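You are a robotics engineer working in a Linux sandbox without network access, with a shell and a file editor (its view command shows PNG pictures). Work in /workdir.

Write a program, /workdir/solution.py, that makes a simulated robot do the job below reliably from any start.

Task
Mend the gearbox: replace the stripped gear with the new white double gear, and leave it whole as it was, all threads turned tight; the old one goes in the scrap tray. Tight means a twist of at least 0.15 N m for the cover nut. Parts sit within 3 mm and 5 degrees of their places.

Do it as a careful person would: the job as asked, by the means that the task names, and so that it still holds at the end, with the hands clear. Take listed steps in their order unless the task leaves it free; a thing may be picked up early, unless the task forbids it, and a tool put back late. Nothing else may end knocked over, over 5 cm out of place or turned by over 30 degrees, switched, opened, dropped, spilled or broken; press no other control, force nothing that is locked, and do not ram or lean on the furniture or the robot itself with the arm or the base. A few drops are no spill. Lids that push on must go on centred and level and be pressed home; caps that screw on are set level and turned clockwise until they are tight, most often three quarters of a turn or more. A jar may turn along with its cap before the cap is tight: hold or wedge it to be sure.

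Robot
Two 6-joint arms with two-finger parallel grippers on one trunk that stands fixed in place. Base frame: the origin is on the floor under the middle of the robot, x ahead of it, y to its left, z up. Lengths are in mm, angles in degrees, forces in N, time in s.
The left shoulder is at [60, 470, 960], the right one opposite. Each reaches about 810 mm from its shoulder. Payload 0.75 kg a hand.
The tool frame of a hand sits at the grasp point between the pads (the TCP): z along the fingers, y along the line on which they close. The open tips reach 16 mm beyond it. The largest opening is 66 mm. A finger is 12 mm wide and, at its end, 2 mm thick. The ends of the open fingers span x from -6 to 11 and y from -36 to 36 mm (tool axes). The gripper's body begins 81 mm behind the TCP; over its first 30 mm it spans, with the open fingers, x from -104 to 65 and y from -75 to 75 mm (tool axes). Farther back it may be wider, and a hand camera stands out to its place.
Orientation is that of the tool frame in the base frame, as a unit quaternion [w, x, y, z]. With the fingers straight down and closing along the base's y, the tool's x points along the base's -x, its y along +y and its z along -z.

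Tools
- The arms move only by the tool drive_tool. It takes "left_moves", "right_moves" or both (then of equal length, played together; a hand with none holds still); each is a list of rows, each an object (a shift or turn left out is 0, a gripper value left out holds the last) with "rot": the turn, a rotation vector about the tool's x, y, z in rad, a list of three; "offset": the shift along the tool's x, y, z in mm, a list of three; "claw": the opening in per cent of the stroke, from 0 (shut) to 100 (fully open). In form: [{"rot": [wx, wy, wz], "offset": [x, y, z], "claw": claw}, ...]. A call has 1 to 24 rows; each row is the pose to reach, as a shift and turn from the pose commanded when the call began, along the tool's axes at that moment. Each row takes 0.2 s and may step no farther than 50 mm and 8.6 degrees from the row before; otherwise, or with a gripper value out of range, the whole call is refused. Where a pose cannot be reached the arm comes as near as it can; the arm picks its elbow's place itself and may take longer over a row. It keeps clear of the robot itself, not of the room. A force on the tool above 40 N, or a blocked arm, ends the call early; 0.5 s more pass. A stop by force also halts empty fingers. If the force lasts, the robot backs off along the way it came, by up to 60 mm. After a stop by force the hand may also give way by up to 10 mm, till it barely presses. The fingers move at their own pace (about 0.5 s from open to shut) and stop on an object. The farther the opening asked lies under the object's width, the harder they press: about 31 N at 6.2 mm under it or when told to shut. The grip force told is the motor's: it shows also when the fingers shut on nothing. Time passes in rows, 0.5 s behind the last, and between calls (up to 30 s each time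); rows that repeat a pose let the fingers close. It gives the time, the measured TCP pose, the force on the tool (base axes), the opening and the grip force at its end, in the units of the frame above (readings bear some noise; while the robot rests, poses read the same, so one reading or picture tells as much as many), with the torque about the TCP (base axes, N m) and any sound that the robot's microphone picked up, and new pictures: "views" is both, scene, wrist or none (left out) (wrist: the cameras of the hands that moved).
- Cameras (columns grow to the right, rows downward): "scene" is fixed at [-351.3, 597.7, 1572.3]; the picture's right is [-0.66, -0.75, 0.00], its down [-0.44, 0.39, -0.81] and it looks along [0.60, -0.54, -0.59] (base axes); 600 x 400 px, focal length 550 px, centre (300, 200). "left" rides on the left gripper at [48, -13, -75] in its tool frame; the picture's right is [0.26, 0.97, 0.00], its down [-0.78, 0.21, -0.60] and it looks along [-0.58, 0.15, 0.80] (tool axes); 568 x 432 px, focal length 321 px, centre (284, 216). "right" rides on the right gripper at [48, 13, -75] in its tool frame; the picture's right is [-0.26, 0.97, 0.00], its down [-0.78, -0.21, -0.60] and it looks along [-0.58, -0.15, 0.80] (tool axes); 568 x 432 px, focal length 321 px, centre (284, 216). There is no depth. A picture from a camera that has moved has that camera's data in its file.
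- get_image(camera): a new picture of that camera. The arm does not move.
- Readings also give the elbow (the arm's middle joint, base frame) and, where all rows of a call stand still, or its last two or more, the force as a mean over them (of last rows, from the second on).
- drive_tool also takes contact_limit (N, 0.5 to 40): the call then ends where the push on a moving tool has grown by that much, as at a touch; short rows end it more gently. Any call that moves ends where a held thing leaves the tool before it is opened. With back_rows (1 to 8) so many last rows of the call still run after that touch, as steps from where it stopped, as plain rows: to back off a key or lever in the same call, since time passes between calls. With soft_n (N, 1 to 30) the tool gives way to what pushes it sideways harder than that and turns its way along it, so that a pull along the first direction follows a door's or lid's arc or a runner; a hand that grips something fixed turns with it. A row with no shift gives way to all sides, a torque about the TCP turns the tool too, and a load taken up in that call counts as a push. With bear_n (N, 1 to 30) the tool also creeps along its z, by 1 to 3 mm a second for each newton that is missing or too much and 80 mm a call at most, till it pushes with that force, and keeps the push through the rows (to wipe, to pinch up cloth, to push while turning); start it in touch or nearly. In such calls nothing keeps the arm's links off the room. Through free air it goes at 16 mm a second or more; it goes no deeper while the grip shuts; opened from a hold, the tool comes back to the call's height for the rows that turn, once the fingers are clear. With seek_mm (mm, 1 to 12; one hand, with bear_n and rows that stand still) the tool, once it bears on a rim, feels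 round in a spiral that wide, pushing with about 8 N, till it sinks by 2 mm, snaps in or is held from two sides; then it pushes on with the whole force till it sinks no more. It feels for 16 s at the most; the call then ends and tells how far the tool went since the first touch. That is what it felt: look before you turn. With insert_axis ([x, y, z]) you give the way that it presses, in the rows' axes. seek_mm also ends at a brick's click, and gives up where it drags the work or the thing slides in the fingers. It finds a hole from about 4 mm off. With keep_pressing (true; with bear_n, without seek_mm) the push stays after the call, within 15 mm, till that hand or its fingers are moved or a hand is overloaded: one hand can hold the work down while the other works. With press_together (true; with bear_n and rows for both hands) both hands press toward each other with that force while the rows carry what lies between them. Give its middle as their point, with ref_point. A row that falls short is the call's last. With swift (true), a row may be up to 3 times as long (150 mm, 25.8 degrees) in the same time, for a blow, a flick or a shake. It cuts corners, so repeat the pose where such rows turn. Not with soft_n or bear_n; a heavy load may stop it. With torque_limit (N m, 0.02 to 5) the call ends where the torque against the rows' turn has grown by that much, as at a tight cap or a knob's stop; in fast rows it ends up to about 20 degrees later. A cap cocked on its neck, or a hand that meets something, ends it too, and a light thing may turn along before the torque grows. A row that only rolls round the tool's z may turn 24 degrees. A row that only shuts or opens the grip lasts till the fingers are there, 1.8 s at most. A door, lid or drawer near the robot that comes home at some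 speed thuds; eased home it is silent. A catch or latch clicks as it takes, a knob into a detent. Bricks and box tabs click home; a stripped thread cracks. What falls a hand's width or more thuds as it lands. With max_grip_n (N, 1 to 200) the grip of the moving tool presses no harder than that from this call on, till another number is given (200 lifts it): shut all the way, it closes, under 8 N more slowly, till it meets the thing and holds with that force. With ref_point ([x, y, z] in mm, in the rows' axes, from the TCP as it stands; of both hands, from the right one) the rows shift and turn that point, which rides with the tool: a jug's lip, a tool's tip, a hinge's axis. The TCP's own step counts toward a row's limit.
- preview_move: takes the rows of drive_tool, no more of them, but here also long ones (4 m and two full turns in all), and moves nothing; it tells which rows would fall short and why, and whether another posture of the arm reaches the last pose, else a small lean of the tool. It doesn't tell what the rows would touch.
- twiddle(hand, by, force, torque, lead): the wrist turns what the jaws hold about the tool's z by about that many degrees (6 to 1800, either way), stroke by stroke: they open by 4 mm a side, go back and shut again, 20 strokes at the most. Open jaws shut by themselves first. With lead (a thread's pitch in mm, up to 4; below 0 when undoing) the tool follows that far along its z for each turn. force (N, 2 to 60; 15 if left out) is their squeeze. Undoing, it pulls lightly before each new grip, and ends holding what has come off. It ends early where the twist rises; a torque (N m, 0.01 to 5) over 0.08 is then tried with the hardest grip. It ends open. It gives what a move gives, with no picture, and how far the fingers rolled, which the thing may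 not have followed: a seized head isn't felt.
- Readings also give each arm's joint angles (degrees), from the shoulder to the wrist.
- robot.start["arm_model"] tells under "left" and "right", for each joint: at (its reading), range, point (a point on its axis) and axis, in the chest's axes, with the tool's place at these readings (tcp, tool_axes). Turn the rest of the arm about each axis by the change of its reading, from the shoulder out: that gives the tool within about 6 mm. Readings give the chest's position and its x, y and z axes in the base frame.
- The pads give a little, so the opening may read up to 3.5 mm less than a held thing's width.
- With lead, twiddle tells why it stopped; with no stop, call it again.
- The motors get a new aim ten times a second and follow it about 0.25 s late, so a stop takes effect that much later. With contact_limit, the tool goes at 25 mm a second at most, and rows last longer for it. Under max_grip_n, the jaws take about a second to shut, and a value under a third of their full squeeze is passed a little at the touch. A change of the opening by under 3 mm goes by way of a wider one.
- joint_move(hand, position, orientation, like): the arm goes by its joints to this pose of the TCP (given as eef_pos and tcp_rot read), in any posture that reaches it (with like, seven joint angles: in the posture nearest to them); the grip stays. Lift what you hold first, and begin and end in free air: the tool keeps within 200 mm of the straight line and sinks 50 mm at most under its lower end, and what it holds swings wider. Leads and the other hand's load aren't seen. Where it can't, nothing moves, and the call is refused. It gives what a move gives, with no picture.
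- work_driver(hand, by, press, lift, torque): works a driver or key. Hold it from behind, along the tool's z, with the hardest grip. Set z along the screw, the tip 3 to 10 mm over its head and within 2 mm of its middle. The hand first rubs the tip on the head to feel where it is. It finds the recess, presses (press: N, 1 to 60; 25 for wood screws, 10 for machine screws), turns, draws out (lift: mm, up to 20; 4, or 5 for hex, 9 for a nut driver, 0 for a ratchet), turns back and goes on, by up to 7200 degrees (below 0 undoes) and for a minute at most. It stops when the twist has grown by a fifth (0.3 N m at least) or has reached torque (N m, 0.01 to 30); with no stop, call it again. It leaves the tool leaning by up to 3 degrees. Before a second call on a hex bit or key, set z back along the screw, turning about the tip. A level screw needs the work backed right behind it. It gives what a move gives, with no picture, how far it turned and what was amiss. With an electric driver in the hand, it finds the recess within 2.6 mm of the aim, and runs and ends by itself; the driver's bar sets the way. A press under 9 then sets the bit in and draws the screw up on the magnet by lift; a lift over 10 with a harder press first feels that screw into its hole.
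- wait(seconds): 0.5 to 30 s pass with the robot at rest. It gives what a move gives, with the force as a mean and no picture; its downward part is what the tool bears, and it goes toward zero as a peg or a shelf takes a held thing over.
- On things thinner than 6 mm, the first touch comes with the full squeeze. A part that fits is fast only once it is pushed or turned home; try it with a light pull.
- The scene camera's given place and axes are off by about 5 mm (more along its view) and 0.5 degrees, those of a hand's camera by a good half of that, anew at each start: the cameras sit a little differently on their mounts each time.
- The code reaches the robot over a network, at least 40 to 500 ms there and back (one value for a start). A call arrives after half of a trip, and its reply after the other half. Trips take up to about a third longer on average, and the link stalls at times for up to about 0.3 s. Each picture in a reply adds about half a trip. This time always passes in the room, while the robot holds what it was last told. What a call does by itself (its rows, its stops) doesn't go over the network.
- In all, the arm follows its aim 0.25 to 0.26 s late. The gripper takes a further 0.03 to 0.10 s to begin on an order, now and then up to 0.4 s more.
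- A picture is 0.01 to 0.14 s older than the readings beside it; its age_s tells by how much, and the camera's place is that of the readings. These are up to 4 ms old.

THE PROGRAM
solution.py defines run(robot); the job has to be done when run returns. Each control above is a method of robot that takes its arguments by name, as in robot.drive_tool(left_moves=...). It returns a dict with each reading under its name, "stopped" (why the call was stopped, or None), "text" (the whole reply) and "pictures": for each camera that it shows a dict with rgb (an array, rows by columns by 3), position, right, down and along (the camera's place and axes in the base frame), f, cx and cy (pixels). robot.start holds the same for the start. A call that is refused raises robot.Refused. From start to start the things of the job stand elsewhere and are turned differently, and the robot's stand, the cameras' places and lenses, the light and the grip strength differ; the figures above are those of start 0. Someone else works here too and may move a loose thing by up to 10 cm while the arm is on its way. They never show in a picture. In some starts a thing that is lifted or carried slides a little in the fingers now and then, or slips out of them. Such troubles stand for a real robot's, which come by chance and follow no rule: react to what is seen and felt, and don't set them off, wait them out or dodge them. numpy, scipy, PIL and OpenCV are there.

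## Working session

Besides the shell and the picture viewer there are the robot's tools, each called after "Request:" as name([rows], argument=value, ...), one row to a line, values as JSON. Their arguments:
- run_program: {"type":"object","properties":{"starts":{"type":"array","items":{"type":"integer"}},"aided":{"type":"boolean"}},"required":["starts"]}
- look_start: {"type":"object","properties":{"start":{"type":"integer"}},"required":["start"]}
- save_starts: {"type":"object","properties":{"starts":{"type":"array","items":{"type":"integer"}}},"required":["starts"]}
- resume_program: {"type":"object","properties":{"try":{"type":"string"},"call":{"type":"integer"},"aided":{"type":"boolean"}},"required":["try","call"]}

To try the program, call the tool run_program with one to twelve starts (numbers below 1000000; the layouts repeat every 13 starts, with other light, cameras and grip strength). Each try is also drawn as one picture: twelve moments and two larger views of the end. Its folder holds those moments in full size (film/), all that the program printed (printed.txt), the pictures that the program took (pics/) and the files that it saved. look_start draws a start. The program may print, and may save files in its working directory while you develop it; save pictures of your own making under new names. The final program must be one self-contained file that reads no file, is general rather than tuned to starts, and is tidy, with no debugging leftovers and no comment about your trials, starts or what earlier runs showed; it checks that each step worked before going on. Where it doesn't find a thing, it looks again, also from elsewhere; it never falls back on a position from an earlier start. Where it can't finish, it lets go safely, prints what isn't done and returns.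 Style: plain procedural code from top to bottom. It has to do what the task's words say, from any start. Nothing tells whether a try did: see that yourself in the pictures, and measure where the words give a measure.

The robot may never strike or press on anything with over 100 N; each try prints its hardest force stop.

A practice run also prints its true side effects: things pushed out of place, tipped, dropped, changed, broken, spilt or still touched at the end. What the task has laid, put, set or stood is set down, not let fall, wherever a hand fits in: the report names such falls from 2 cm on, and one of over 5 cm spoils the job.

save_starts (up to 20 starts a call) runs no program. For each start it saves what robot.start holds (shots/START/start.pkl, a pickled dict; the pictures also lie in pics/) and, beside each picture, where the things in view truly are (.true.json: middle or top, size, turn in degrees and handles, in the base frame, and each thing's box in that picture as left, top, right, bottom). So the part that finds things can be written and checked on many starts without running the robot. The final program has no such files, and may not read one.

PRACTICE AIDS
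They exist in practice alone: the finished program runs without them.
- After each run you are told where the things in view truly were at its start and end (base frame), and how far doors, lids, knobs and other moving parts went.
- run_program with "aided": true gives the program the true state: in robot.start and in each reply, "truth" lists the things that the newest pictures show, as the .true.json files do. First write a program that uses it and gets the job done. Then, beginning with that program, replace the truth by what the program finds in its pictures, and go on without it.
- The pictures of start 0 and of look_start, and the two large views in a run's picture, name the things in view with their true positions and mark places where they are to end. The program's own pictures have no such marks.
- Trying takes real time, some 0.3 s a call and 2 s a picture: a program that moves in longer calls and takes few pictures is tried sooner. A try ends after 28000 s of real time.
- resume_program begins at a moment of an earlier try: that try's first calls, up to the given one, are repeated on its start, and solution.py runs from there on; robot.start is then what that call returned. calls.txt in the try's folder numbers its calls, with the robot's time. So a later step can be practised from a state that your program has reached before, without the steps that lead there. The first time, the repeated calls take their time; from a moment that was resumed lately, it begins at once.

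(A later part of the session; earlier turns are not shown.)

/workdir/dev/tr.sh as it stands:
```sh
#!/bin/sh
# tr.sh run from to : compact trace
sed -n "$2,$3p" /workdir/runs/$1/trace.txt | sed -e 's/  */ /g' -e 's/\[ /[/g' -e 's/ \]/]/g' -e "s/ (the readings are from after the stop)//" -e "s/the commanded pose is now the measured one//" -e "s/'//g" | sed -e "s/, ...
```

Request:
run_program(starts=[67,68,69,70,71,72,73,74,75,76,77,78], aided=true)

```text
start 67: the program ran to its end; ended at 789 s after 518 calls; force stops 0; side effects: none; picture: runs/026_start67/film.png
truly, at the start (base frame, mm): gearbox frame middle [440.0, 39.0, 769.0], turned -104.0 degrees; pinion middle [451.0, 82.0, 772.0], turned -104.0 degrees; white double gear middle [397.0, -133.0, 737.0], turned -80.0 degrees; blue gear middle [432.0, 8.0, 789.0], turned -104.0 degrees; gearbox cover middle [440.0, 39.0, 806.0], turned -104.0 degrees; cover nut middle [459.0, 113.0, 817.0], turned -104.0 degrees; cover nut middle [421.0, -34.0, 817.0], turned -104.0 degrees; stripped gear middle [442.0, 45.0, 783.0], turned -104.0 degrees; scrap tray top [490.0, 225.0, 724.0], turned -117.0 degrees; insulated screwdriver middle [594.0, -133.0, 726.0], turned 180.0 degrees; short link middle [639.0, -141.0, 728.0], turned -110.0 degrees; circuit board middle [620.0, -290.0, 726.0], turned -85.0 degrees; scrap tray middle [490.0, 225.0, 734.0], turned -117.0 degrees; long link middle [647.0, 30.0, 728.0], turned -82.0 degrees
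truly, at the end (base frame, mm): gearbox frame middle [430.0, 40.0, 769.0], turned -104.0 degrees; pinion middle [441.0, 82.0, 772.0], turned -53.0 degrees; white double gear middle [432.0, 45.0, 783.0], turned -115.0 degrees; blue gear middle [422.0, 8.0, 789.0], turned -70.0 degrees; gearbox cover middle [431.0, 39.0, 806.0], turned -104.0 degrees; cover nut middle [448.0, 113.0, 817.0], turned -115.0 degrees; cover nut middle [412.0, -34.0, 817.0], turned 159.0 degrees; stripped gear middle [486.0, 231.0, 741.0], turned -83.0 degrees; scrap tray top [490.0, 225.0, 724.0], turned -117.0 degrees; scrap tray middle [490.0, 225.0, 734.0], turned -117.0 degrees; printed wheel middle [622.0, 348.0, 760.0], turned to 0.0 degrees (shut 0.0, open 360.0); motor test rig middle [622.0, 420.0, 751.0], turned -90.0 degrees
truly, parts that move: speed knob turns from 0 (shut) to 270 (open) degrees: 0 at the start, 0 to 0 on the way, 0 at the end; printed wheel turns from 0 (shut) to 360 (open) degrees: 0 at the start, 0 to 0 on the way, 0 at the end; direction switch turns from -25 (shut) to 25 (open) degrees: -0 at the start, -0 to -0 on the way, -0 at the end

start 68: the program ran to its end; ended at 829 s after 586 calls; force stops 1, the hardest at 40 N; side effects: none; picture: runs/026_start68/film.png
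truly, at the start (base frame, mm): gearbox frame middle [434.0, -48.0, 769.0], turned -88.0 degrees; pinion middle [432.0, -4.0, 772.0], turned -88.0 degrees; white double gear middle [311.0, -82.0, 737.0], turned -177.0 degrees; blue gear middle [435.0, -80.0, 789.0], turned -88.0 degrees; gearbox cover middle [434.0, -48.0, 806.0], turned -88.0 degrees; cover nut middle [431.0, 28.0, 817.0], turned -88.0 degrees; cover nut middle [436.0, -124.0, 817.0], turned -88.0 degrees; stripped gear middle [435.0, -42.0, 783.0], turned -88.0 degrees; scrap tray top [321.0, 159.0, 724.0], turned -89.0 degrees; scrap tray middle [321.0, 159.0, 734.0], turned -89.0 degrees; test probe middle [504.0, 140.0, 726.0], turned -90.0 degrees; printed wheel middle [522.0, 248.0, 760.0], turned to 0.0 degrees (shut 0.0, open 360.0); insulated screwdriver middle [494.0, -233.0, 726.0], turned 180.0 degrees; motor test rig middle [522.0, 320.0, 751.0], turned -90.0 degrees; USB cable middle [612.0, 171.0, 735.0]; short link middle [539.0, -241.0, 728.0], turned -110.0 degrees
truly, at the end (base frame, mm): gearbox frame middle [426.0, -44.0, 769.0], turned -82.0 degrees; pinion middle [419.0, -1.0, 772.0], turned -60.0 degrees; white double gear middle [425.0, -39.0, 783.0], turned 129.0 degrees; blue gear middle [430.0, -76.0, 789.0], turned -123.0 degrees; gearbox cover middle [426.0, -44.0, 806.0], turned -82.0 degrees; cover nut middle [415.0, 31.0, 817.0], turned -82.0 degrees; cover nut middle [437.0, -120.0, 817.0], turned -154.0 degrees; stripped gear middle [319.0, 164.0, 741.0], turned -79.0 degrees; scrap tray top [321.0, 160.0, 724.0], turned -89.0 degrees; scrap tray middle [321.0, 160.0, 734.0], turned -89.0 degrees; circuit board middle [520.0, -390.0, 726.0], turned -85.0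 degrees; insulated screwdriver middle [494.0, -233.0, 726.0], turned 180.0 degrees; short link middle [539.0, -241.0, 728.0], turned -110.0 degrees; cross screwdriver middle [630.0, -430.0, 735.0], turned -86.0 degrees
truly, parts that move: printed wheel turns from 0 (shut) to 360 (open) degrees: 0 at the start, 0 to 0 on the way, 0 at the end; speed knob turns from 0 (shut) to 270 (open) degrees: 0 at the start, 0 to 0 on the way, 0 at the end; space bar slides from 0 (shut) to 2 (open) mm: -0 at the start, -0 to -0 on the way, -0 at the end; direction switch turns from -25 (shut) to 25 (open) degrees: -0 at the start, -0 to -0 on the way, -0 at the end; enter key slides from 0 (shut) to 2 (open) mm: -0 at the start, -0 to -0 on the way, -0 at the end
Once more: the blue gear slipped out of the hand

start 69: the program ran to its end; ended at 788 s after 466 calls; force stops 0; side effects: none; picture: runs/026_start69/film.png
truly, at the start (base frame, mm): gearbox frame middle [313.0, 184.0, 769.0], turned -108.0 degrees; pinion middle [327.0, 226.0, 772.0], turned -108.0 degrees; white double gear middle [291.0, -39.0, 737.0], turned 156.0 degrees; blue gear middle [303.0, 153.0, 789.0], turned -108.0 degrees; gearbox cover middle [313.0, 184.0, 806.0], turned -108.0 degrees; cover nut middle [336.0, 256.0, 817.0], turned -108.0 degrees; cover nut middle [290.0, 111.0, 817.0], turned -108.0 degrees; stripped gear middle [316.0, 189.0, 783.0], turned -108.0 degrees; scrap tray top [342.0, 367.0, 724.0], turned -80.0 degrees; insulated screwdriver middle [444.0, 17.0, 726.0], turned 180.0 degrees; short link middle [489.0, 9.0, 728.0], turned -110.0 degrees; printed wheel middle [472.0, 498.0, 760.0], turned to 0.0 degrees (shut 0.0, open 360.0); scrap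 tray middle [342.0, 367.0, 734.0], turned -80.0 degrees; circuit board middle [470.0, -140.0, 726.0], turned -85.0 degrees; motor test rig middle [472.0, 570.0, 751.0], turned -90.0 degrees; test probe middle [454.0, 390.0, 726.0], turned -90.0 degrees
truly, at the end (base frame, mm): gearbox frame middle [315.0, 185.0, 769.0], turned -110.0 degrees; pinion middle [330.0, 226.0, 772.0], turned -164.0 degrees; white double gear middle [317.0, 191.0, 783.0], turned -142.0 degrees; blue gear middle [304.0, 155.0, 789.0], turned -81.0 degrees; gearbox cover middle [315.0, 185.0, 806.0], turned -110.0 degrees; cover nut middle [341.0, 256.0, 817.0], turned -127.0 degrees; cover nut middle [289.0, 113.0, 817.0], turned -123.0 degrees; stripped gear middle [333.0, 366.0, 741.0], turned -78.0 degrees; scrap tray top [342.0, 367.0, 724.0], turned -80.0 degrees; scrap tray middle [342.0, 367.0, 734.0], turned -80.0 degrees; test probe middle [454.0, 390.0, 726.0], turned -90.0 degrees; USB cable middle [562.0, 421.0, 735.0]; long link middle [497.0, 180.0, 728.0], turned -82.0 degrees; spray button middle [640.0, -480.0, 844.0], slid to -0.0 (shut 0.0, open 6.0); iron cord middle [581.0, -359.0, 726.0]; red meter lead middle [540.0, 235.0, 726.0]
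truly, parts that move: printed wheel turns from 0 (shut) to 360 (open) degrees: 0 at the start, 0 to 0 on the way, 0 at the end; speed knob turns from 0 (shut) to 270 (open) degrees: 0 at the start, 0 to 0 on the way, 0 at the end; direction switch turns from -25 (shut) to 25 (open) degrees: -0 at the start, -0 to -0 on the way, -0 at the end; spray button slides from 0 (shut) to 6 (open) mm: -0 at the start, -0 to -0 on the way, -0 at the end; space bar slides from 0 (shut) to 2 (open) mm: -0 at the start, -0 to -0 on the way, -0 at the end; enter key slides from 0 (shut) to 2 (open) mm: -0 at the start, -0 to -0 on the way, -0 at the end

start 70: the program ran to its end; ended at 835 s after 503 calls; force stops 0; side effects: none; picture: runs/026_start70/film.png
truly, at the start (base frame, mm): gearbox frame middle [411.0, 13.0, 769.0], turned -109.0 degrees; pinion middle [425.0, 54.0, 772.0], turned -109.0 degrees; white double gear middle [399.0, -136.0, 737.0], turned -167.0 degrees; blue gear middle [400.0, -18.0, 789.0], turned -109.0 degrees; gearbox cover middle [411.0, 13.0, 806.0], turned -109.0 degrees; cover nut middle [435.0, 84.0, 817.0], turned -109.0 degrees; cover nut middle [386.0, -59.0, 817.0], turned -109.0 degrees; stripped gear middle [414.0, 18.0, 783.0], turned -109.0 degrees; scrap tray top [464.0, 198.0, 724.0], turned -92.0 degrees; scrap tray middle [464.0, 198.0, 734.0], turned -92.0 degrees; printed wheel middle [572.0, 298.0, 760.0], turned to 0.0 degrees (shut 0.0, open 360.0); test probe middle [554.0, 190.0, 726.0], turned -90.0 degrees; insulated screwdriver middle [544.0, -183.0, 726.0], turned 180.0 degrees; motor test rig middle [572.0, 370.0, 751.0], turned -90.0 degrees; short link middle [589.0, -191.0, 728.0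], turned -110.0 degrees; USB cable middle [662.0, 221.0, 735.0]
truly, at the end (base frame, mm): gearbox frame middle [403.0, 13.0, 769.0], turned -105.0 degrees; pinion middle [415.0, 56.0, 772.0], turned -169.0 degrees; white double gear middle [405.0, 19.0, 783.0], turned -145.0 degrees; blue gear middle [395.0, -18.0, 789.0], turned -169.0 degrees; gearbox cover middle [404.0, 14.0, 806.0], turned -105.0 degrees; cover nut middle [423.0, 87.0, 817.0], turned -120.0 degrees; cover nut middle [384.0, -60.0, 817.0], turned 136.0 degrees; stripped gear middle [469.0, 194.0, 741.0], turned -91.0 degrees; scrap tray top [464.0, 198.0, 724.0], turned -92.0 degrees; scrap tray middle [464.0, 198.0, 734.0], turned -92.0 degrees; circuit board middle [570.0, -340.0, 726.0], turned -85.0 degrees; insulated screwdriver middle [544.0, -183.0, 726.0], turned 180.0 degrees
truly, parts that move: printed wheel turns from 0 (shut) to 360 (open) degrees: 0 at the start, 0 to 0 on the way, 0 at the end; speed knob turns from 0 (shut) to 270 (open) degrees: 0 at the start, 0 to 0 on the way, 0 at the end; test button slides from 0 (shut) to 2 (open) mm: -0 at the start, -0 to -0 on the way, -0 at the end; space bar slides from 0 (shut) to 2 (open) mm: -0 at the start, -0 to -0 on the way, -0 at the end; direction switch turns from -25 (shut) to 25 (open) degrees: -0 at the start, -0 to -0 on the way, -0 at the end; enter key slides from 0 (shut) to 2 (open) mm: -0 at the start, -0 to -0 on the way, -0 at the end

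start 71: the program ran to its end; ended at 806 s after 486 calls; force stops 0; side effects: none; picture: runs/026_start71/film.png
truly, at the start (base frame, mm): gearbox frame middle [390.0, 20.0, 769.0], turned -84.0 degrees; pinion middle [385.0, 63.0, 772.0], turned -84.0 degrees; white double gear middle [319.0, -145.0, 737.0], turned 126.0 degrees; blue gear middle [393.0, -12.0, 789.0], turned -84.0 degrees; gearbox cover middle [390.0, 20.0, 806.0], turned -84.0 degrees; cover nut middle [381.0, 95.0, 817.0], turned -84.0 degrees; cover nut middle [398.0, -56.0, 817.0], turned -84.0 degrees; stripped gear middle [390.0, 26.0, 783.0], turned -84.0 degrees; scrap tray top [379.0, 215.0, 724.0], turned -77.0 degrees; scrap tray middle [379.0, 215.0, 734.0], turned -77.0 degrees; test probe middle [504.0, 240.0, 726.0], turned -90.0 degrees; printed wheel middle [522.0, 348.0, 760.0], turned to 0.0 degrees (shut 0.0, open 360.0); long link middle [547.0, 30.0, 728.0], turned -82.0 degrees; USB cable middle [612.0, 271.0, 735.0]; red meter lead middle [590.0, 85.0, 726.0]; motor test rig middle [522.0, 420.0, 751.0], turned -90.0 degrees
truly, at the end (base frame, mm): gearbox frame middle [382.0, 20.0, 769.0], turned -83.0 degrees; pinion middle [376.0, 63.0, 772.0], turned -91.0 degrees; white double gear middle [381.0, 26.0, 783.0], turned 87.0 degrees; blue gear middle [386.0, -12.0, 789.0], turned -132.0 degrees; gearbox cover middle [382.0, 20.0, 806.0], turned -83.0 degrees; cover nut middle [372.0, 95.0, 817.0], turned -103.0 degrees; cover nut middle [392.0, -55.0, 817.0], turned 178.0 degrees; stripped gear middle [379.0, 218.0, 741.0], turned -70.0 degrees; scrap tray top [379.0, 215.0, 724.0], turned -77.0 degrees; scrap tray middle [379.0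, 215.0, 734.0], turned -77.0 degrees; printed wheel middle [522.0, 348.0, 760.0], turned to 0.0 degrees (shut 0.0, open 360.0); motor test rig middle [522.0, 420.0, 751.0], turned -90.0 degrees; circuit board middle [520.0, -290.0, 726.0], turned -85.0 degrees; test probe middle [504.0, 240.0, 726.0], turned -90.0 degrees; black meter lead middle [590.0, 440.0, 732.0]
truly, parts that move: printed wheel turns from 0 (shut) to 360 (open) degrees: 0 at the start, 0 to 0 on the way, 0 at the end; speed knob turns from 0 (shut) to 270 (open) degrees: 0 at the start, 0 to 0 on the way, 0 at the end; space bar slides from 0 (shut) to 2 (open) mm: -0 at the start, -0 to -0 on the way, -0 at the end; test button slides from 0 (shut) to 2 (open) mm: -0 at the start, -0 to -0 on the way, -0 at the end; direction switch turns from -25 (shut) to 25 (open) degrees: -0 at the start, -0 to -0 on the way, -0 at the end; enter key slides from 0 (shut) to 2 (open) mm: -0 at the start, -0 to -0 on the way, -0 at the end

start 72: the program ran to its end; ended at 761 s after 541 calls; force stops 0; side effects: none; picture: runs/026_start72/film.png
truly, at the start (base frame, mm): gearbox frame middle [465.0, -133.0, 769.0], turned -129.0 degrees; pinion middle [492.0, -99.0, 772.0], turned -129.0 degrees; white double gear middle [325.0, -222.0, 737.0], turned -180.0 degrees; blue gear middle [444.0, -158.0, 789.0], turned -129.0 degrees; gearbox cover middle [465.0, -133.0, 806.0], turned -129.0 degrees; cover nut middle [513.0, -74.0, 817.0], turned -129.0 degrees; cover nut middle [416.0, -192.0, 817.0], turned -129.0 degrees; stripped gear middle [469.0, -129.0, 783.0], turned -129.0 degrees; scrap tray top [583.0, 58.0, 724.0], turned -158.0 degrees; insulated screwdriver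 middle [432.0, -337.0, 726.0], turned 135.0 degrees; short link middle [458.0, -375.0, 728.0], turned -155.0 degrees; circuit board middle [339.0, -467.0, 726.0], turned -130.0 degrees; long link middle [585.0, -260.0, 728.0], turned -127.0 degrees; cross screwdriver middle [389.0, -573.0, 735.0], turned -131.0 degrees
truly, at the end (base frame, mm): gearbox frame middle [463.0, -136.0, 769.0], turned -131.0 degrees; pinion middle [492.0, -103.0, 772.0], turned 172.0 degrees; white double gear middle [467.0, -132.0, 783.0], turned 130.0 degrees; blue gear middle [443.0, -160.0, 789.0], turned 165.0 degrees; gearbox cover middle [464.0, -136.0, 806.0], turned -131.0 degrees; cover nut middle [513.0, -79.0, 817.0], turned 112.0 degrees; cover nut middle [414.0, -194.0, 817.0], turned 134.0 degrees; stripped gear middle [593.0, 63.0, 741.0], turned -96.0 degrees; scrap tray top [583.0, 58.0, 724.0], turned -158.0 degrees; circuit board middle [339.0, -467.0, 726.0], turned -130.0 degrees; short link middle [458.0, -375.0, 728.0], turned -155.0 degrees; insulated screwdriver middle [432.0, -337.0, 726.0], turned 135.0 degrees; cross screwdriver middle [389.0, -573.0, 735.0], turned -131.0 degrees; pen middle [389.0, -643.0, 725.0], turned -123.0 degrees; solder dispenser middle [467.0, -629.0, 729.0], turned 145.0 degrees; iron cord middle [264.0, -700.0, 726.0]
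truly, parts that move: printed wheel turns from 0 (shut) to 360 (open) degrees: 0 at the start, 0 to 0 on the way, 0 at the end; enter key slides from 0 (shut) to 2 (open) mm: -0 at the start, -0 to -0 on the way, -0 at the end; speed knob turns from 0 (shut) to 270 (open) degrees: 0 at the start, 0 to 0 on the way, 0 at the end
Once more: the stripped gear is not where it was

start 73: the program ran to its end; ended at 516 s after 279 calls; force stops 0; side effects: none; picture: runs/026_start73/film.png
truly, at the start (base frame, mm): gearbox frame middle [428.0, -34.0, 769.0], turned -72.0 degrees; pinion middle [415.0, 8.0, 772.0], turned -72.0 degrees; white double gear middle [348.0, -195.0, 737.0], turned -46.0 degrees; blue gear middle [438.0, -65.0, 789.0], turned -72.0 degrees; gearbox cover middle [428.0, -34.0, 806.0], turned -72.0 degrees; cover nut middle [405.0, 38.0, 817.0], turned -72.0 degrees; cover nut middle [452.0, -107.0, 817.0], turned -72.0 degrees; stripped gear middle [428.0, -28.0, 783.0], turned -72.0 degrees; scrap tray top [403.0, 216.0, 724.0], turned -94.0 degrees; scrap tray middle [403.0, 216.0, 734.0], turned -94.0 degrees; test probe middle [554.0, 190.0, 726.0], turned -90.0 degrees; insulated screwdriver middle [544.0, -183.0, 726.0], turned 180.0 degrees; printed wheel middle [572.0, 298.0, 760.0], turned to 0.0 degrees (shut 0.0, open 360.0); short link middle [589.0, -191.0, 728.0], turned -110.0 degrees; long link middle [597.0, -20.0, 728.0], turned -82.0 degrees; red meter lead middle [640.0, 35.0, 726.0]
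truly, at the end (base frame, mm): gearbox frame middle [422.0, -31.0, 769.0], turned -68.0 degrees; pinion middle [406.0, 10.0, 772.0], turned -68.0 degrees; white double gear middle [319.0, -261.0, 737.0], turned -41.0 degrees; blue gear middle [333.0, -114.0, 732.0], turned -65.0 degrees; gearbox cover middle [409.0, -309.0, 724.0], turned -159.0 degrees; cover nut middle [316.0, 132.0, 727.0], turned -107.0 degrees; cover nut middle [415.0, -217.0, 727.0], turned -103.0 degrees; stripped gear middle [407.0, 216.0, 741.0], turned -52.0 degrees; scrap tray top [403.0, 216.0, 724.0], turned -94.0 degrees; scrap tray middle [403.0, 216.0, 734.0], turned -94.0 degrees; motor test rig middle [572.0, 370.0, 751.0], turned -90.0 degrees; circuit board middle [570.0, -340.0, 726.0], turned -85.0 degrees
truly, parts that move: printed wheel turns from 0 (shut) to 360 (open) degrees: 0 at the start, 0 to 0 on the way, 0 at the end; space bar slides from 0 (shut) to 2 (open) mm: -0 at the start, -0 to -0 on the way, -0 at the end; enter key slides from 0 (shut) to 2 (open) mm: -0 at the start, -0 to -0 on the way, -0 at the end; speed knob turns from 0 (shut) to 270 (open) degrees: 0 at the start, 0 to 0 on the way, 0 at the end; direction switch turns from -25 (shut) to 25 (open) degrees: -0 at the start, -0 to -0 on the way, -0 at the end
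Once more: the white gear is not where it was
Once more: the fingers missed the white gear
Once more: the fingers missed the white gear
Once more: the fingers missed the white gear
Stopped: the fingers missed the white gear
Not done: refit white gear; refit blue gear; refit cover; refit right nut; refit left nut; slide_back

start 74: the program ran to its end; ended at 941 s after 525 calls; force stops 0; side effects: none; picture: runs/026_start74/film.png
truly, at the start (base frame, mm): gearbox frame middle [391.0, 83.0, 769.0], turned -85.0 degrees; pinion middle [387.0, 127.0, 772.0], turned -85.0 degrees; white double gear middle [502.0, -66.0, 737.0], turned 22.0 degrees; blue gear middle [393.0, 51.0, 789.0], turned -85.0 degrees; gearbox cover middle [391.0, 83.0, 806.0], turned -85.0 degrees; cover nut middle [385.0, 159.0, 817.0], turned -85.0 degrees; cover nut middle [397.0, 7.0, 817.0], turned -85.0 degrees; stripped gear middle [391.0, 89.0, 783.0], turned -85.0 degrees; scrap tray top [518.0, 169.0, 724.0], turned 176.0 degrees; scrap tray middle [518.0, 169.0, 734.0], turned 176.0 degrees; insulated screwdriver middle [594.0, -133.0, 726.0], turned 180.0 degrees; printed wheel middle [622.0, 348.0, 760.0], turned to 0.0 degrees (shut 0.0, open 360.0); test probe middle [604.0, 240.0, 726.0], turned -90.0 degrees; short link middle [639.0, -141.0, 728.0], turned -110.0 degrees
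truly, at the end (base frame, mm): gearbox frame middle [377.0, 98.0, 769.0], turned -97.0 degrees; pinion middle [382.0, 142.0, 772.0], turned -66.0 degrees; white double gear middle [378.0, 104.0, 783.0], turned -15.0 degrees; blue gear middle [373.0, 66.0, 789.0], turned -9.0 degrees; gearbox cover middle [378.0, 98.0, 806.0], turned -96.0 degrees; cover nut middle [386.0, 173.0, 817.0], turned -126.0 degrees; cover nut middle [368.0, 22.0, 817.0], turned -79.0 degrees; stripped gear middle [520.0, 165.0, 741.0], turned -78.0 degrees; scrap tray top [518.0, 169.0, 724.0], turned 176.0 degrees; scrap tray middle [518.0, 169.0, 734.0], turned 176.0 degrees
truly, parts that move: printed wheel turns from 0 (shut) to 360 (open) degrees: 0 at the start, 0 to 0 on the way, 0 at the end; speed knob turns from 0 (shut) to 270 (open) degrees: 0 at the start, 0 to 0 on the way, 0 at the end; meter dial turns from 0 (shut) to 270 (open) degrees: 0 at the start, 0 to 0 on the way, 0 at the end

start 75: the program ran to its end; ended at 364 s after 265 calls; force stops 0; side effects: none; picture: runs/026_start75/film.png
truly, at the start (base frame, mm): gearbox frame middle [428.0, -7.0, 769.0], turned -57.0 degrees; pinion middle [404.0, 30.0, 772.0], turned -57.0 degrees; white double gear middle [402.0, -180.0, 737.0], turned 54.0 degrees; blue gear middle [445.0, -34.0, 789.0], turned -57.0 degrees; gearbox cover middle [428.0, -7.0, 806.0], turned -57.0 degrees; cover nut middle [387.0, 57.0, 817.0], turned -57.0 degrees; cover nut middle [469.0, -71.0, 817.0], turned -57.0 degrees; stripped gear middle [426.0, -2.0, 783.0], turned -57.0 degrees; scrap tray top [403.0, 199.0, 724.0], turned -111.0 degrees; scrap tray middle [403.0, 199.0, 734.0], turned -111.0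 degrees; insulated screwdriver middle [544.0, -183.0, 726.0], turned 180.0 degrees; test probe middle [554.0, 190.0, 726.0], turned -90.0 degrees; printed wheel middle [572.0, 298.0, 760.0], turned to 0.0 degrees (shut 0.0, open 360.0); short link middle [589.0, -191.0, 728.0], turned -110.0 degrees; long link middle [597.0, -20.0, 728.0], turned -82.0 degrees; circuit board middle [570.0, -340.0, 726.0], turned -85.0 degrees
truly, at the end (base frame, mm): gearbox frame middle [423.0, -12.0, 769.0], turned -62.0 degrees; pinion middle [403.0, 26.0, 772.0], turned -62.0 degrees; white double gear middle [402.0, -180.0, 737.0], turned 54.0 degrees; gearbox cover middle [404.0, -286.0, 724.0], turned 29.0 degrees; cover nut middle [311.0, 139.0, 727.0], turned -70.0 degrees; cover nut middle [327.0, -131.0, 727.0], turned -82.0 degrees; stripped gear middle [421.0, -6.0, 783.0], turned -63.0 degrees; scrap tray top [403.0, 199.0, 724.0], turned -111.0 degrees; scrap tray middle [403.0, 199.0, 734.0], turned -111.0 degrees; circuit board middle [570.0, -340.0, 726.0], turned -85.0 degrees; test probe middle [554.0, 190.0, 726.0], turned -90.0 degrees
truly, parts that move: printed wheel turns from 0 (shut) to 360 (open) degrees: 0 at the start, 0 to 0 on the way, 0 at the end; speed knob turns from 0 (shut) to 270 (open) degrees: 0 at the start, 0 to 0 on the way, 0 at the end
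Once more: the blue gear slipped out of the hand
Once more: the blue gear is nowhere to be seen
Once more: the blue gear is nowhere to be seen
Once more: the blue gear is nowhere to be seen
Stopped: the blue gear is nowhere to be seen
Not done: remove blue gear; scrap stripped gear; refit white gear; refit blue gear; refit cover; refit right nut; refit left nut; slide_back

start 76: the program ran to its end; ended at 810 s after 460 calls; force stops 0; side effects: gb nut0 on the floor; picture: runs/026_start76/film.png
truly, at the start (base frame, mm): gearbox frame middle [439.0, -57.0, 769.0], turned -120.0 degrees; pinion middle [462.0, -19.0, 772.0], turned -120.0 degrees; white double gear middle [574.0, -123.0, 737.0], turned 71.0 degrees; blue gear middle [423.0, -84.0, 789.0], turned -120.0 degrees; gearbox cover middle [439.0, -57.0, 806.0], turned -120.0 degrees; cover nut middle [478.0, 9.0, 817.0], turned -120.0 degrees; cover nut middle [401.0, -122.0, 817.0], turned -120.0 degrees; stripped gear middle [443.0, -52.0, 783.0], turned -120.0 degrees; scrap tray top [591.0, 72.0, 724.0], turned -144.0 degrees; insulated screwdriver middle [468.0, -301.0, 726.0], turned 135.0 degrees; short link middle [493.0, -339.0, 728.0], turned -155.0 degrees; circuit board middle [375.0, -431.0, 726.0], turned -130.0 degrees; long link middle [620.0, -224.0, 728.0], turned -127.0 degrees; cross screwdriver middle [424.0, -537.0, 735.0], turned -131.0 degrees
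truly, at the end (base frame, mm): gearbox frame middle [414.0, -44.0, 769.0], turned -99.0 degrees; pinion middle [421.0, 0.0, 772.0], turned -87.0 degrees; white double gear middle [415.0, -38.0, 783.0], turned 21.0 degrees; blue gear middle [410.0, -75.0, 789.0], turned -154.0 degrees; gearbox cover middle [415.0, -44.0, 806.0], turned -99.0 degrees; cover nut middle [444.0, 125.0, 7.0], turned -120.0 degrees; cover nut middle [403.0, -119.0, 817.0], turned 156.0 degrees; stripped gear middle [590.0, 71.0, 741.0], turned -80.0 degrees; scrap tray top [591.0, 72.0, 724.0], turned -144.0 degrees; circuit board middle [375.0, -431.0, 726.0], turned -130.0 degrees; cross screwdriver middle [424.0, -537.0, 735.0], turned -131.0 degrees; short link middle [493.0, -339.0, 728.0], turned -155.0 degrees; insulated screwdriver middle [468.0, -301.0, 726.0], turned 135.0 degrees; pen middle [424.0, -608.0, 725.0], turned -123.0 degrees; iron cord middle [299.0, -665.0, 726.0]; solder dispenser middle [502.0, -594.0, 729.0], turned 145.0 degrees
truly, parts that move: printed wheel turns from 0 (shut) to 360 (open) degrees: 0 at the start, 0 to 0 on the way, 0 at the end; speed knob turns from 0 (shut) to 270 (open) degrees: 0 at the start, 0 to 0 on the way, 0 at the end; space bar slides from 0 (shut) to 2 (open) mm: -0 at the start, -0 to -0 on the way, -0 at the end; enter key slides from 0 (shut) to 2 (open) mm: -0 at the start, -0 to -0 on the way, -0 at the end
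Once more: the left nut is nowhere to be seen
Once more: the white gear is not where it was
Once more: the left nut is not where it was
Once more: the left nut lies out of reach
Once more: the left nut lies out of reach
Once more: the left nut lies out of reach
Stopped: the left nut lies out of reach
Not done: refit left nut; slide_back

start 77: the program ran to its end; ended at 917 s after 539 calls; force stops 0; side effects: none; picture: runs/026_start77/film.png
truly, at the start (base frame, mm): gearbox frame middle [379.0, 59.0, 769.0], turned -65.0 degrees; pinion middle [361.0, 99.0, 772.0], turned -65.0 degrees; white double gear middle [333.0, -137.0, 737.0], turned -110.0 degrees; blue gear middle [393.0, 30.0, 789.0], turned -65.0 degrees; gearbox cover middle [379.0, 59.0, 806.0], turned -65.0 degrees; cover nut middle [347.0, 128.0, 817.0], turned -65.0 degrees; cover nut middle [411.0, -10.0, 817.0], turned -65.0 degrees; stripped gear middle [378.0, 65.0, 783.0], turned -65.0 degrees; scrap tray top [380.0, 242.0, 724.0], turned -72.0 degrees; scrap tray middle [380.0, 242.0, 734.0], turned -72.0 degrees; printed wheel middle [572.0, 398.0, 760.0], turned to 0.0 degrees (shut 0.0, open 360.0); insulated screwdriver middle [544.0, -83.0, 726.0], turned 180.0 degrees; test probe middle [554.0, 290.0, 726.0], turned -90.0 degrees; short link middle [589.0, -91.0, 728.0], turned -110.0 degrees; motor test rig middle [572.0, 470.0, 751.0], turned -90.0 degrees; circuit board middle [570.0, -240.0, 726.0], turned -85.0 degrees
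truly, at the end (base frame, mm): gearbox frame middle [376.0, 61.0, 769.0], turned -68.0 degrees; pinion middle [359.0, 102.0, 772.0], turned -126.0 degrees; white double gear middle [374.0, 67.0, 783.0], turned -69.0 degrees; blue gear middle [388.0, 32.0, 789.0], turned -12.0 degrees; gearbox cover middle [376.0, 61.0, 806.0], turned -68.0 degrees; cover nut middle [348.0, 132.0, 817.0], turned -61.0 degrees; cover nut middle [404.0, -9.0, 817.0], turned -165.0 degrees; stripped gear middle [386.0, 241.0, 741.0], turned -64.0 degrees; scrap tray top [380.0, 242.0, 724.0], turned -72.0 degrees; scrap tray middle [380.0, 242.0, 734.0], turned -72.0 degrees; motor test rig middle [572.0, 470.0, 751.0], turned -90.0 degrees; test probe middle [554.0, 290.0, 726.0], turned -90.0 degrees; circuit board middle [570.0, -240.0, 726.0], turned -85.0 degrees
truly, parts that move: printed wheel turns from 0 (shut) to 360 (open) degrees: 0 at the start, 0 to 0 on the way, 0 at the end; speed knob turns from 0 (shut) to 270 (open) degrees: 0 at the start, 0 to 0 on the way, 0 at the end; meter dial turns from 0 (shut) to 270 (open) degrees: 0 at the start, 0 to 0 on the way, 0 at the end; direction switch turns from -25 (shut) to 25 (open) degrees: -0 at the start, -0 to -0 on the way, -0 at the end

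start 78: the program ran to its end; ended at 742 s after 554 calls; force stops 0; side effects: none; picture: runs/026_start78/film.png
truly, at the start (base frame, mm): gearbox frame middle [447.0, 52.0, 769.0], turned -106.0 degrees; pinion middle [459.0, 95.0, 772.0], turned -106.0 degrees; white double gear middle [389.0, -131.0, 737.0], turned 9.0 degrees; blue gear middle [439.0, 22.0, 789.0], turned -106.0 degrees; gearbox cover middle [447.0, 52.0, 806.0], turned -106.0 degrees; cover nut middle [468.0, 125.0, 817.0], turned -106.0 degrees; cover nut middle [427.0, -21.0, 817.0], turned -106.0 degrees; stripped gear middle [450.0, 58.0, 783.0], turned -106.0 degrees; scrap tray top [472.0, 218.0, 724.0], turned -92.0 degrees; scrap tray middle [472.0, 218.0, 734.0], turned -92.0 degrees; insulated screwdriver middle [594.0, -133.0, 726.0], turned 180.0 degrees; short link middle [639.0, -141.0, 728.0], turned -110.0 degrees
truly, at the end (base frame, mm): gearbox frame middle [436.0, 53.0, 769.0], turned -102.0 degrees; pinion middle [445.0, 96.0, 772.0], turned -127.0 degrees; white double gear middle [437.0, 59.0, 783.0], turned 19.0 degrees; blue gear middle [428.0, 22.0, 789.0], turned -89.0 degrees; gearbox cover middle [436.0, 53.0, 806.0], turned -102.0 degrees; cover nut middle [452.0, 127.0, 817.0], turned -109.0 degrees; cover nut middle [419.0, -21.0, 817.0], turned 159.0 degrees; stripped gear middle [462.0, 223.0, 741.0], turned -87.0 degrees; scrap tray top [472.0, 218.0, 724.0], turned -92.0 degrees; scrap tray middle [472.0, 218.0, 734.0], turned -92.0 degrees
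truly, parts that move: printed wheel turns from 0 (shut) to 360 (open) degrees: 0 at the start, 0 to 0 on the way, 0 at the end; speed knob turns from 0 (shut) to 270 (open) degrees: 0 at the start, 0 to 0 on the way, 0 at the end; space bar slides from 0 (shut) to 2 (open) mm: -0 at the start, -0 to -0 on the way, -0 at the end; direction switch turns from -25 (shut) to 25 (open) degrees: -0 at the start, -0 to -0 on the way, -0 at the end; meter dial turns from 0 (shut) to 270 (open) degrees: 0 at the start, 0 to 0 on the way, 0 at the end
Once more: the blue gear is not where it was
```

```bash
cd /workdir; n=$(grep -n '===== refit white' runs/026_start73/trace.txt | cut -d: -f1); dev/tr.sh 026_start73 $n $((n+48)) 200
```

```text
===== refit white gear
232 t=443 l travel<retire [267.7 401.4 996.1] off [1.1 0.6 3.9] F [2.6, -1.4, 2.8] -0.03 w 65.9 0.1 roll -12.4 
233 t=446 r travel<come_down [348.6 -188.8 823.3] off [-1.4 0.3 9.] F [1.1, 1.5, 3.5] -0.02 w 32.8 0.0 roll -0.8 
 #234 white gear [334.5 -117.2 719.6] -0.2 [wh 0.25, wh 0.23] T(319 -261 737 y-41 t0) 
!!!!! Once more: the white gear is not where it was []
235 t=450 r travel<come_down [339.8 -111.4 815.6] off [2.1 3.7 9.1] F [0.4, 0.4, 2.3] 0.02 w 32.8 0.0 roll -1.2 
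 #236 white gear [336.3 -116. 714.] -0.0 [wh 0.30, wh 0.16] T(319 -261 737 y-41 t0) 
237 t=452 r lower<come_down [336.3 -113.5 775.5] off [0.3 3.8 7.5] F [0.7, 0.9, 2.8] 0.06 w 32.8 0.0 roll -1.7 
 #238 white gear [337.3 -115.1 719.5] -0.1 [wh 0.13, wh 0.12] T(319 -261 737 y-41 t0) 
239 t=455 r lower<come_down [336.6 -116.1 757.3] off [-2.2 0.3 4.3] F [-2.2, -2.9, 2.7] 0.01 w 32.8 0.1 roll -2.6 
240 t=456 r relax<come_down [336.7 -116. 757.2] off [-4.8 -3.1 -6.] F [2.3, 2.4, -1.8] -0.01 w 32.8 0.0 roll -3.0 
 #241 white gear [337.2 -115.2 719.7] -0.2 [wh 0.18, wh 0.15] T(319 -261 737 y-41 t0) 
242 t=459 r lift<lower [338. -114.7 784.7] off [-6.6 -5.9 -16.2] F [-0.2, -0.6, -3.7] -0.03 w 32.8 0.1 roll -2.3 
243 t=461 r lower<settle [339.1 -114.6 762.] off [-2.1 -1.5 5.6] F [-3.5, -2.6, 1.7] 0.03 w 32.8 0.0 roll -2.3 
244 t=462 r relax<settle [339.6 -114.1 761.8] off [-4.3 -4.5 -4.8] F [-0.1, -0.2, -0.6] 0.02 w 32.8 0.0 roll -2.3 
 settled True [2.3 3.2 3.5] -> [-0.6 1.3 -1.1] slant 0.1 swing 0.2
245 t=463 r set_claw<shut_on [340. -114. 762.] off [-3.9 -4.4 -4.6] F [-1.4, -2.0, -0.4] -0.05 w 0.0 21.2 roll -2.0 
246 t=465 r set_claw<shut_on [340.7 -113. 762.3] off [-3.2 -3.4 -4.3] F [1.3, 1.8, -0.1] 0.05 w 32.9 0.0 roll -2.0 
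247 t=467 r lift<shut_on [341.4 -111.4 793.2] off [-5.6 -5.9 -16.3] F [-0.4, 1.0, -4.9] 0.01 w 32.9 0.1 roll -1.9 
!!!!! Once more: the fingers missed the white gear []
248 t=469 r travel<come_down [342.7 -109.8 817.4] off [1.5 1.4 7.3] F [1.0, 0.9, 2.7] -0.02 w 32.9 0.0 roll -1.0 
 #249 white gear [336.9 -115.7 720.9] 0.1 [wh 0.16, wh 0.14] T(319 -261 737 y-41 t0) 
250 t=471 r lower<come_down [338.4 -114.6 783.6] off [1.2 0.1 6.9] F [1.3, 1.4, 2.6] 0.01 w 32.9 0.2 roll -1.6 
 #251 white gear [336.8 -115.3 720.3] -0.0 [wh 0.15, wh 0.10] T(319 -261 737 y-41 t0) 
252 t=474 r lower<come_down [335.9 -113.2 761.4] off [-1.5 -0.2 7.] F [-1.2, -1.6, 2.9] 0.03 w 32.9 0.0 roll -1.8 
253 t=475 r relax<come_down [335.3 -112.2 760.9] off [-4.8 -2.7 -3.7] F [1.6, 1.9, 0.2] 0.01 w 32.9 0.0 roll -2.1 
 #254 white gear [337.1 -115. 719.8] -0.1 [wh 0.19, wh 0.21] T(319 -261 737 y-41 t0) 
255 t=477 r nudge<settle [338.2 -112.7 760.9] off [-5.5 -2.8 -3.7] F [0.6, 0.4, -0.4] -0.01 w 32.9 0.0 roll -1.6 
 settled True [3.6 -0.4 -0.1] -> [0.7 0.1 -0.1] slant 0.3 swing -0.2
256 t=478 r set_claw<shut_on [339.2 -112. 760.9] off [-4.5 -2.1 -3.7] F [1.8, 2.4, -0.5] 0.01 w 0.0 21.6 roll -1.6 
257 t=480 r set_claw<shut_on [339.2 -112.1 761.] off [-4.5 -2.2 -3.6] F [-0.2, -0.1, -0.6] -0.01 w 32.9 0.0 roll -1.6 
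258 t=482 r lift<shut_on [339.2 -112. 792.3] off [-7.5 -6.1 -14.4] F [-0.4, -0.9, -4.3] -0.01 w 32.9 0.0 roll -1.5 
!!!!! Once more: the fingers missed the white gear []
259 t=484 r travel<come_down [338.5 -110.8 817.4] off [-2. 1.6 8.6] F [1.6, 1.2, 3.0] 0.03 w 32.9 0.0 roll -1.4 
 #260 white gear [337. -115.3 720.9] 0.0 [wh 0.28, wh 0.18] T(319 -261 737 y-41 t0) 
261 t=487 r lower<come_down [339.1 -110.9 783.6] off [-1.7 3.7 8.3] F [1.2, 1.3, 3.4] 0.02 w 32.9 0.0 roll -1.6 
 #262 white gear [337. -115.5 720.3] -0.1 [wh 0.15, wh 0.14] T(319 -261 737 y-41 t0) 
263 t=489 r lower<come_down [338.4 -112.8 759.9] off [-2. 3.9 6.8] F [0.7, 1.2, 2.7] 0.01 w 32.9 0.0 roll -2.0 
264 t=490 r relax<come_down [338.6 -113.3 759.4] off [-4.6 -0.2 -3.9] F [-1.0, 0.0, -1.4] -0.03 w 32.9 0.0 roll -2.3 
 #265 white gear [337.2 -115.2 719.7] -0.1 [wh 0.16, wh 0.13] T(319 -261 737 y-41 t0) 
266 t=493 r set_claw<shut_on [338.7 -113.5 759.7] off [-4.5 -0.4 -3.6] F [-1.2, -1.0, -1.9] 0.03 w 0.0 21.3 roll -2.3 
267 t=494 r set_claw<shut_on [338.6 -113.6 759.8] off [-4.6 -0.5 -3.5] F [-1.4, -1.0, -0.7] 0.03 w 32.9 0.1 roll -2.3 
268 t=497 r lift<shut_on [339.3 -114.9 789.9] off [-7. -5.8 -15.8] F [0.6, -0.5, -5.0] 0.0 w 32.9 0.0 roll -2.2 
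!!!!! Once more: the fingers missed the white gear []
269 t=499 r travel<come_down [339.7 -115.5 817.3] off [-1.4 1.3 8.4] F [0.9, 0.9, 2.9] 0.02 w 32.9 0.0 roll -1.8 
 #270 white gear [336.8 -115.7 721.] 0.0 [wh 0.65] T(319 -261 737 y-41 t0) 
271 t=501 r lower<come_down [339.5 -113.8 784.2] off [-0.5 0.7 8.6] F [1.4, 1.1, 1.6] 0.02 w 32.9 0.1 roll -2.1 
 #272 white gear [336.9 -115.4 720.4] -0.0 [wh 0.09, wh 0.11] T(319 -261 737 y-41 t0) 
273 t=504 r lower<come_down [338. -112.8 760.9] off [-1.2 0.9 8.] F [0.7, 1.2, 0.9] -0.02 w 32.9 0.0 roll -1.7 
```

```bash
cd /workdir; n=$(grep -n 'slipped out' runs/026_start75/trace.txt | head -1| cut -d: -f1); dev/tr.sh 026_start75 $((n-10)) $((n+14)) 260; echo; n=$(grep -n '!!!!!' runs/026_start76/trace.txt | head -1| cut -d: -f1); dev/tr.sh 026_start76 $((n-20)) $((n+4)) 260; grep -n 'passed its limit' runs/026_start68/trace.txt | cut -c1-200
```

```text
180 t=276 r lower<settle [438.9 -37.8 803.7] off [1.7 -0.1 3.7] F [1.7, 1.7, 2.2] 0.0 w 33.0 0.1 roll 0.8 
181 t=277 r relax<settle [438.8 -38. 803.2] off [-0.5 -2.9 -9.8] F [-2.6, -4.3, -0.7] 0.02 w 33.0 0.1 roll 0.8 
182 t=279 r lift<lower [438.7 -37.3 827.] off [-3. -4.9 -25.6] F [-1.0, -1.1, -3.2] 0.02 w 33.0 0.1 roll 0.8 
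183 t=280 r lower<settle [438.3 -38.7 804.3] off [0.3 0.1 2.5] F [-4.2, -6.0, 1.0] -0.01 w 33.0 0.0 roll 0.8 
184 t=281 r relax<settle [438.2 -39.1 804.7] off [-1.9 -2.9 -10.1] F [-5.2, -5.6, 0.0] -0.04 w 33.0 0.1 roll 0.8 
 settled True [1.2 0.9 2.4] -> [1.5 0.3 0.8] slant 0.5 swing -0.0
185 t=282 r set_claw<shut_on [439.2 -39.1 804.6] off [-0.9 -2.9 -10.2] F [6.7, 7.6, 4.5] -0.01 w 16.8 22.3 roll 0.8 
186 t=284 r lift<take_off [440.7 -37.6 846.] off [-1.8 -4.2 -27.3] F [-0.6, -0.5, -4.5] -0.02 w 16.8 21.9 roll 0.8 
 #187 take_off gearbox d [0.7 0.1 -0.2] tilt [0. -0.4] in tool [-7.9 28.9 82.5] slack 0.0 [bl 0.79, ge 0.82] T(423 -12 769 y-62 t0) 
 #187 gearbox [424.2 -12.9 763.7] -64.4 [ge 0.81] T(423 -12 769 y-62 t0) grip [2.4 -0.1 29.1] rel [-1.5 2. 41.7] tilt [-0.1 -0.1] H(440 -39 831 y-62 t0)
!!!!! Once more: the blue gear slipped out of the hand []
----- recover blue gear [355.8 -65.6 720.]
189 t=289 r lift<recover [359.3 -62.1 934.5] off [0.7 -0.7 -20.7] F [0.7, 0.1, -3.3] 0.01 w 0.0 17.4 roll 0.0 [heard: thud]
190 t=290 r travel<view_from_above [332.5 -98.5 926.] off [1.8 1.1 -1.5] F [1.3, 3.1, 1.5] 0.0 w 65.8 0.2 roll 0.6 
193 t=293 r travel<view_from_above [266.5 -100.8 935.9] off [3.1 2.6 4.4] F [1.4, 1.3, 1.8] 0.0 w 65.8 0.1 roll 1.1 
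196 t=296 r travel<view_from_above [415.5 -98. 929.3] off [1.8 0.6 3.8] F [1.6, 1.4, 3.1] 0.02 w 65.8 0.0 roll 0.6 
199 t=299 r travel<view_from_above [329.8 21.7 926.1] off [4.5 0.7 4.4] F [1.0, 2.3, 3.4] 0.03 w 65.8 0.2 roll 1.0 
202 t=302 r travel<view_from_above [321. -233.6 929.7] off [1. 0.7 4.1] F [-0.2, 0.9, 2.7] 0.01 w 65.8 0.0 roll 0.8 
205 t=305 r travel<view_from_above [268.2 -102.3 930.9] off [3.9 0.7 5.] F [1.6, -0.1, 2.2] 0.01 w 65.8 0.1 roll 1.2 
 fitted [stripped gear] {left nut: 6.0, right nut: 6.0} [bl 0.31, bl 0.17, bl 0.36, bl 0.23, bl 0.30, bl 0.19, bl 0.17, bl 0.35, bl 0.38, bl 0.49, bl 0.59]
 truth frame 423 -12 769 y-62 t0; inion 403 26 772 y-62 t0; gear 402 -180 737 y54 t0; cover 404 -286 724 y29 t0; r nut 311 139 727 y-70 t0; r nut 327 -131 727 y-82 t0; gear 421 -6 783 y-63 t0; tray 403 199 734 y-111 t0
!!!!! Once more: the blue gear is nowhere to be seen [bl 0.19, bl 0.17, bl 0.35, bl 0.38, bl 0.49, bl 0.59]
----- recover blue gear [355.8 -65.6 720.]
208 t=308 r lift<recover [266.3 -103.3 962.4] off [1.6 -1.2 -14.6] F [-0.1, -0.8, -3.8] -0.01 w 65.8 0.0 roll 1.4 
209 t=309 r travel<view_from_above [327.8 -98.5 928.9] off [0.8 1.8 4.] F [0.0, 2.1, 2.1] 0.01 w 65.8 0.0 roll 1.0 

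102 t=189 l nudge<settle [434.5 29.2 836.4] off [1.6 -0.5 -3.1] F [1.3, -1.9, 0.2] 0.05 w 33.5 0.1 roll 164.2 
 settled True [-1.4 0.1 -0.5] -> [-0.7 -0.1 -0.4] slant 0.7 swing 0.2
103 t=191 l set_claw<shut_on [434.3 30.5 836.5] off [1.4 0.8 -3.] F [0.6, -0.5, 1.0] 0.02 w 20.3 33.3 roll 164.2 
104 t=194 l unscrew<take_off [433.7 31.4 837.4] off [0.8 1.7 -2.1] F [-4.0, 6.0, 6.6] -0.01 w 20.3 33.5 roll -164.0 
105 t=195 l set_claw<shut_on [433.6 31.4 837.5] off [0.7 1.7 -2.] F [-4.8, 5.4, 2.4] 0.05 w 20.3 32.9 roll -164.6 
106 t=197 l lift<take_off [433.3 30.3 849.1] off [-2. 3.4 -23.5] F [0.2, 1.1, -3.5] -0.01 w 20.3 32.8 roll -164.6 
107 t=200 l take_off<remove [434. 28.5 855.3] off [-1.3 1.6 -17.3] F [5.4, -5.5, -0.5] 0.0 w 20.3 32.7 roll -0.6 
 #108 take_off gearbox d [-0.7 0.4 -0.1] tilt [-1.3 0.5] in tool [-46.8 -56.9 90.1] slack 0.0 [le 0.75, ge 0.81] T(416 -41 769 y-99 t0) 
 #108 gearbox [421.4 -45.2 766.4] -99.2 [ge 0.83] T(416 -41 769 y-99 t0) grip [1.9 -0.1 20.6] rel [0.1 -1.2 23.8] tilt [-1.8 -0.5] H(427 34 841 y-125 t1)
109 t=203 l travel<park [450. 116.2 775.2] off [0.7 -5.8 7.8] F [1.9, -1.1, 1.6] 0.03 w 20.3 32.9 roll -0.3 
111 t=206 l touch_down<park [449.7 120.4 730.1] off [-0.8 -4.1 5.6] F [-3.0, 2.6, 1.5] 0.0 w 20.3 33.1 roll 0.9 
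112 t=208 l relax<let_go [451.1 119.8 729.8] off [-2.6 -1.9 -4.3] F [3.4, -4.1, -1.0] 0.0 w 20.3 33.3 roll 0.9 
113 t=209 l set_claw<let_go [450.6 120.3 729.9] off [-3.1 -1.4 -4.2] F [-3.7, 3.5, -0.5] 0.01 w 33.5 0.0 roll 0.9 [heard: thud, thud, thud]
114 t=211 l lift<let_go [453.5 118.5 766.5] off [-4.7 0.8 -16.9] F [2.3, -3.5, -4.4] -0.02 w 33.5 0.0 roll 1.0 
116 t=215 l travel<view_from_above [416.9 154.1 920.9] off [0.4 -1.4 -1.3] F [3.9, -3.2, 1.5] 0.0 w 65.9 0.2 roll 1.4 
118 t=218 l travel<view_from_above [350.8 152.9 935.8] off [1.1 -1.2 4.5] F [1.5, -1.4, 1.9] -0.01 w 65.9 0.1 roll 0.8 
120 t=221 l travel<view_from_above [503.3 146.7 932.8] off [-0.1 -0.9 7.2] F [2.9, -1.3, 2.1] -0.03 w 65.9 0.0 roll 1.1 
122 t=224 l travel<view_from_above [412.9 280. 930.2] off [1.3 -2.4 7.4] F [0.9, -0.5, 2.6] -0.02 w 65.9 0.1 roll 1.4 
124 t=228 l travel<view_from_above [412.7 29.4 926.1] off [3. -1.8 7.9] F [1.4, -0.9, 2.0] 0.04 w 65.9 0.1 roll 0.5 
126 t=232 l travel<view_from_above [347.1 151.6 925.7] off [-0. -2.9 3.5] F [2.3, -1.8, 1.3] -0.02 w 65.9 0.1 roll 0.8 
!!!!! Once more: the left nut is nowhere to be seen [le 0.00, le 0.29, le 0.36, le 0.30, le 0.18, le 0.28]
 truth frame 416 -41 769 y-99 t0; inion 423 3 772 y-100 t0; gear 574 -123 737 y71 t0; gear 410 -72 789 y-99 t0; cover 416 -41 806 y-99 t0; r nut 444 125 7 y-120 t0; r nut 403 -116 817 y-99 t0; gear 418 -35 783 y-99 t0; tray 591 72 734 y-144 t0
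===== remove right nut
128 t=236 l travel<retire [270.6 401.8 999.] off [0.7 -0.4 2.6] F [1.7, -1.5, 2.6] 0.01 w 65.9 0.1 roll -15.1 
129 t=240 r travel<come_down [411.6 -118.6 893.7] off [2.6 -0.1 9.] F [1.2, 0.7, 3.5] -0.03 w 33.1 0.0 roll -34.4 
572:515 t=713 l start_thread<put_on [431.6  21.3 835.5] off [0. 0. 0.] F [-7.2, 9.5, -1.5] -0.01 w 20.5 30.1 roll -51.4 stopped in row 1 (left hand): the force on the tool passed its limit at 40 N (th
```

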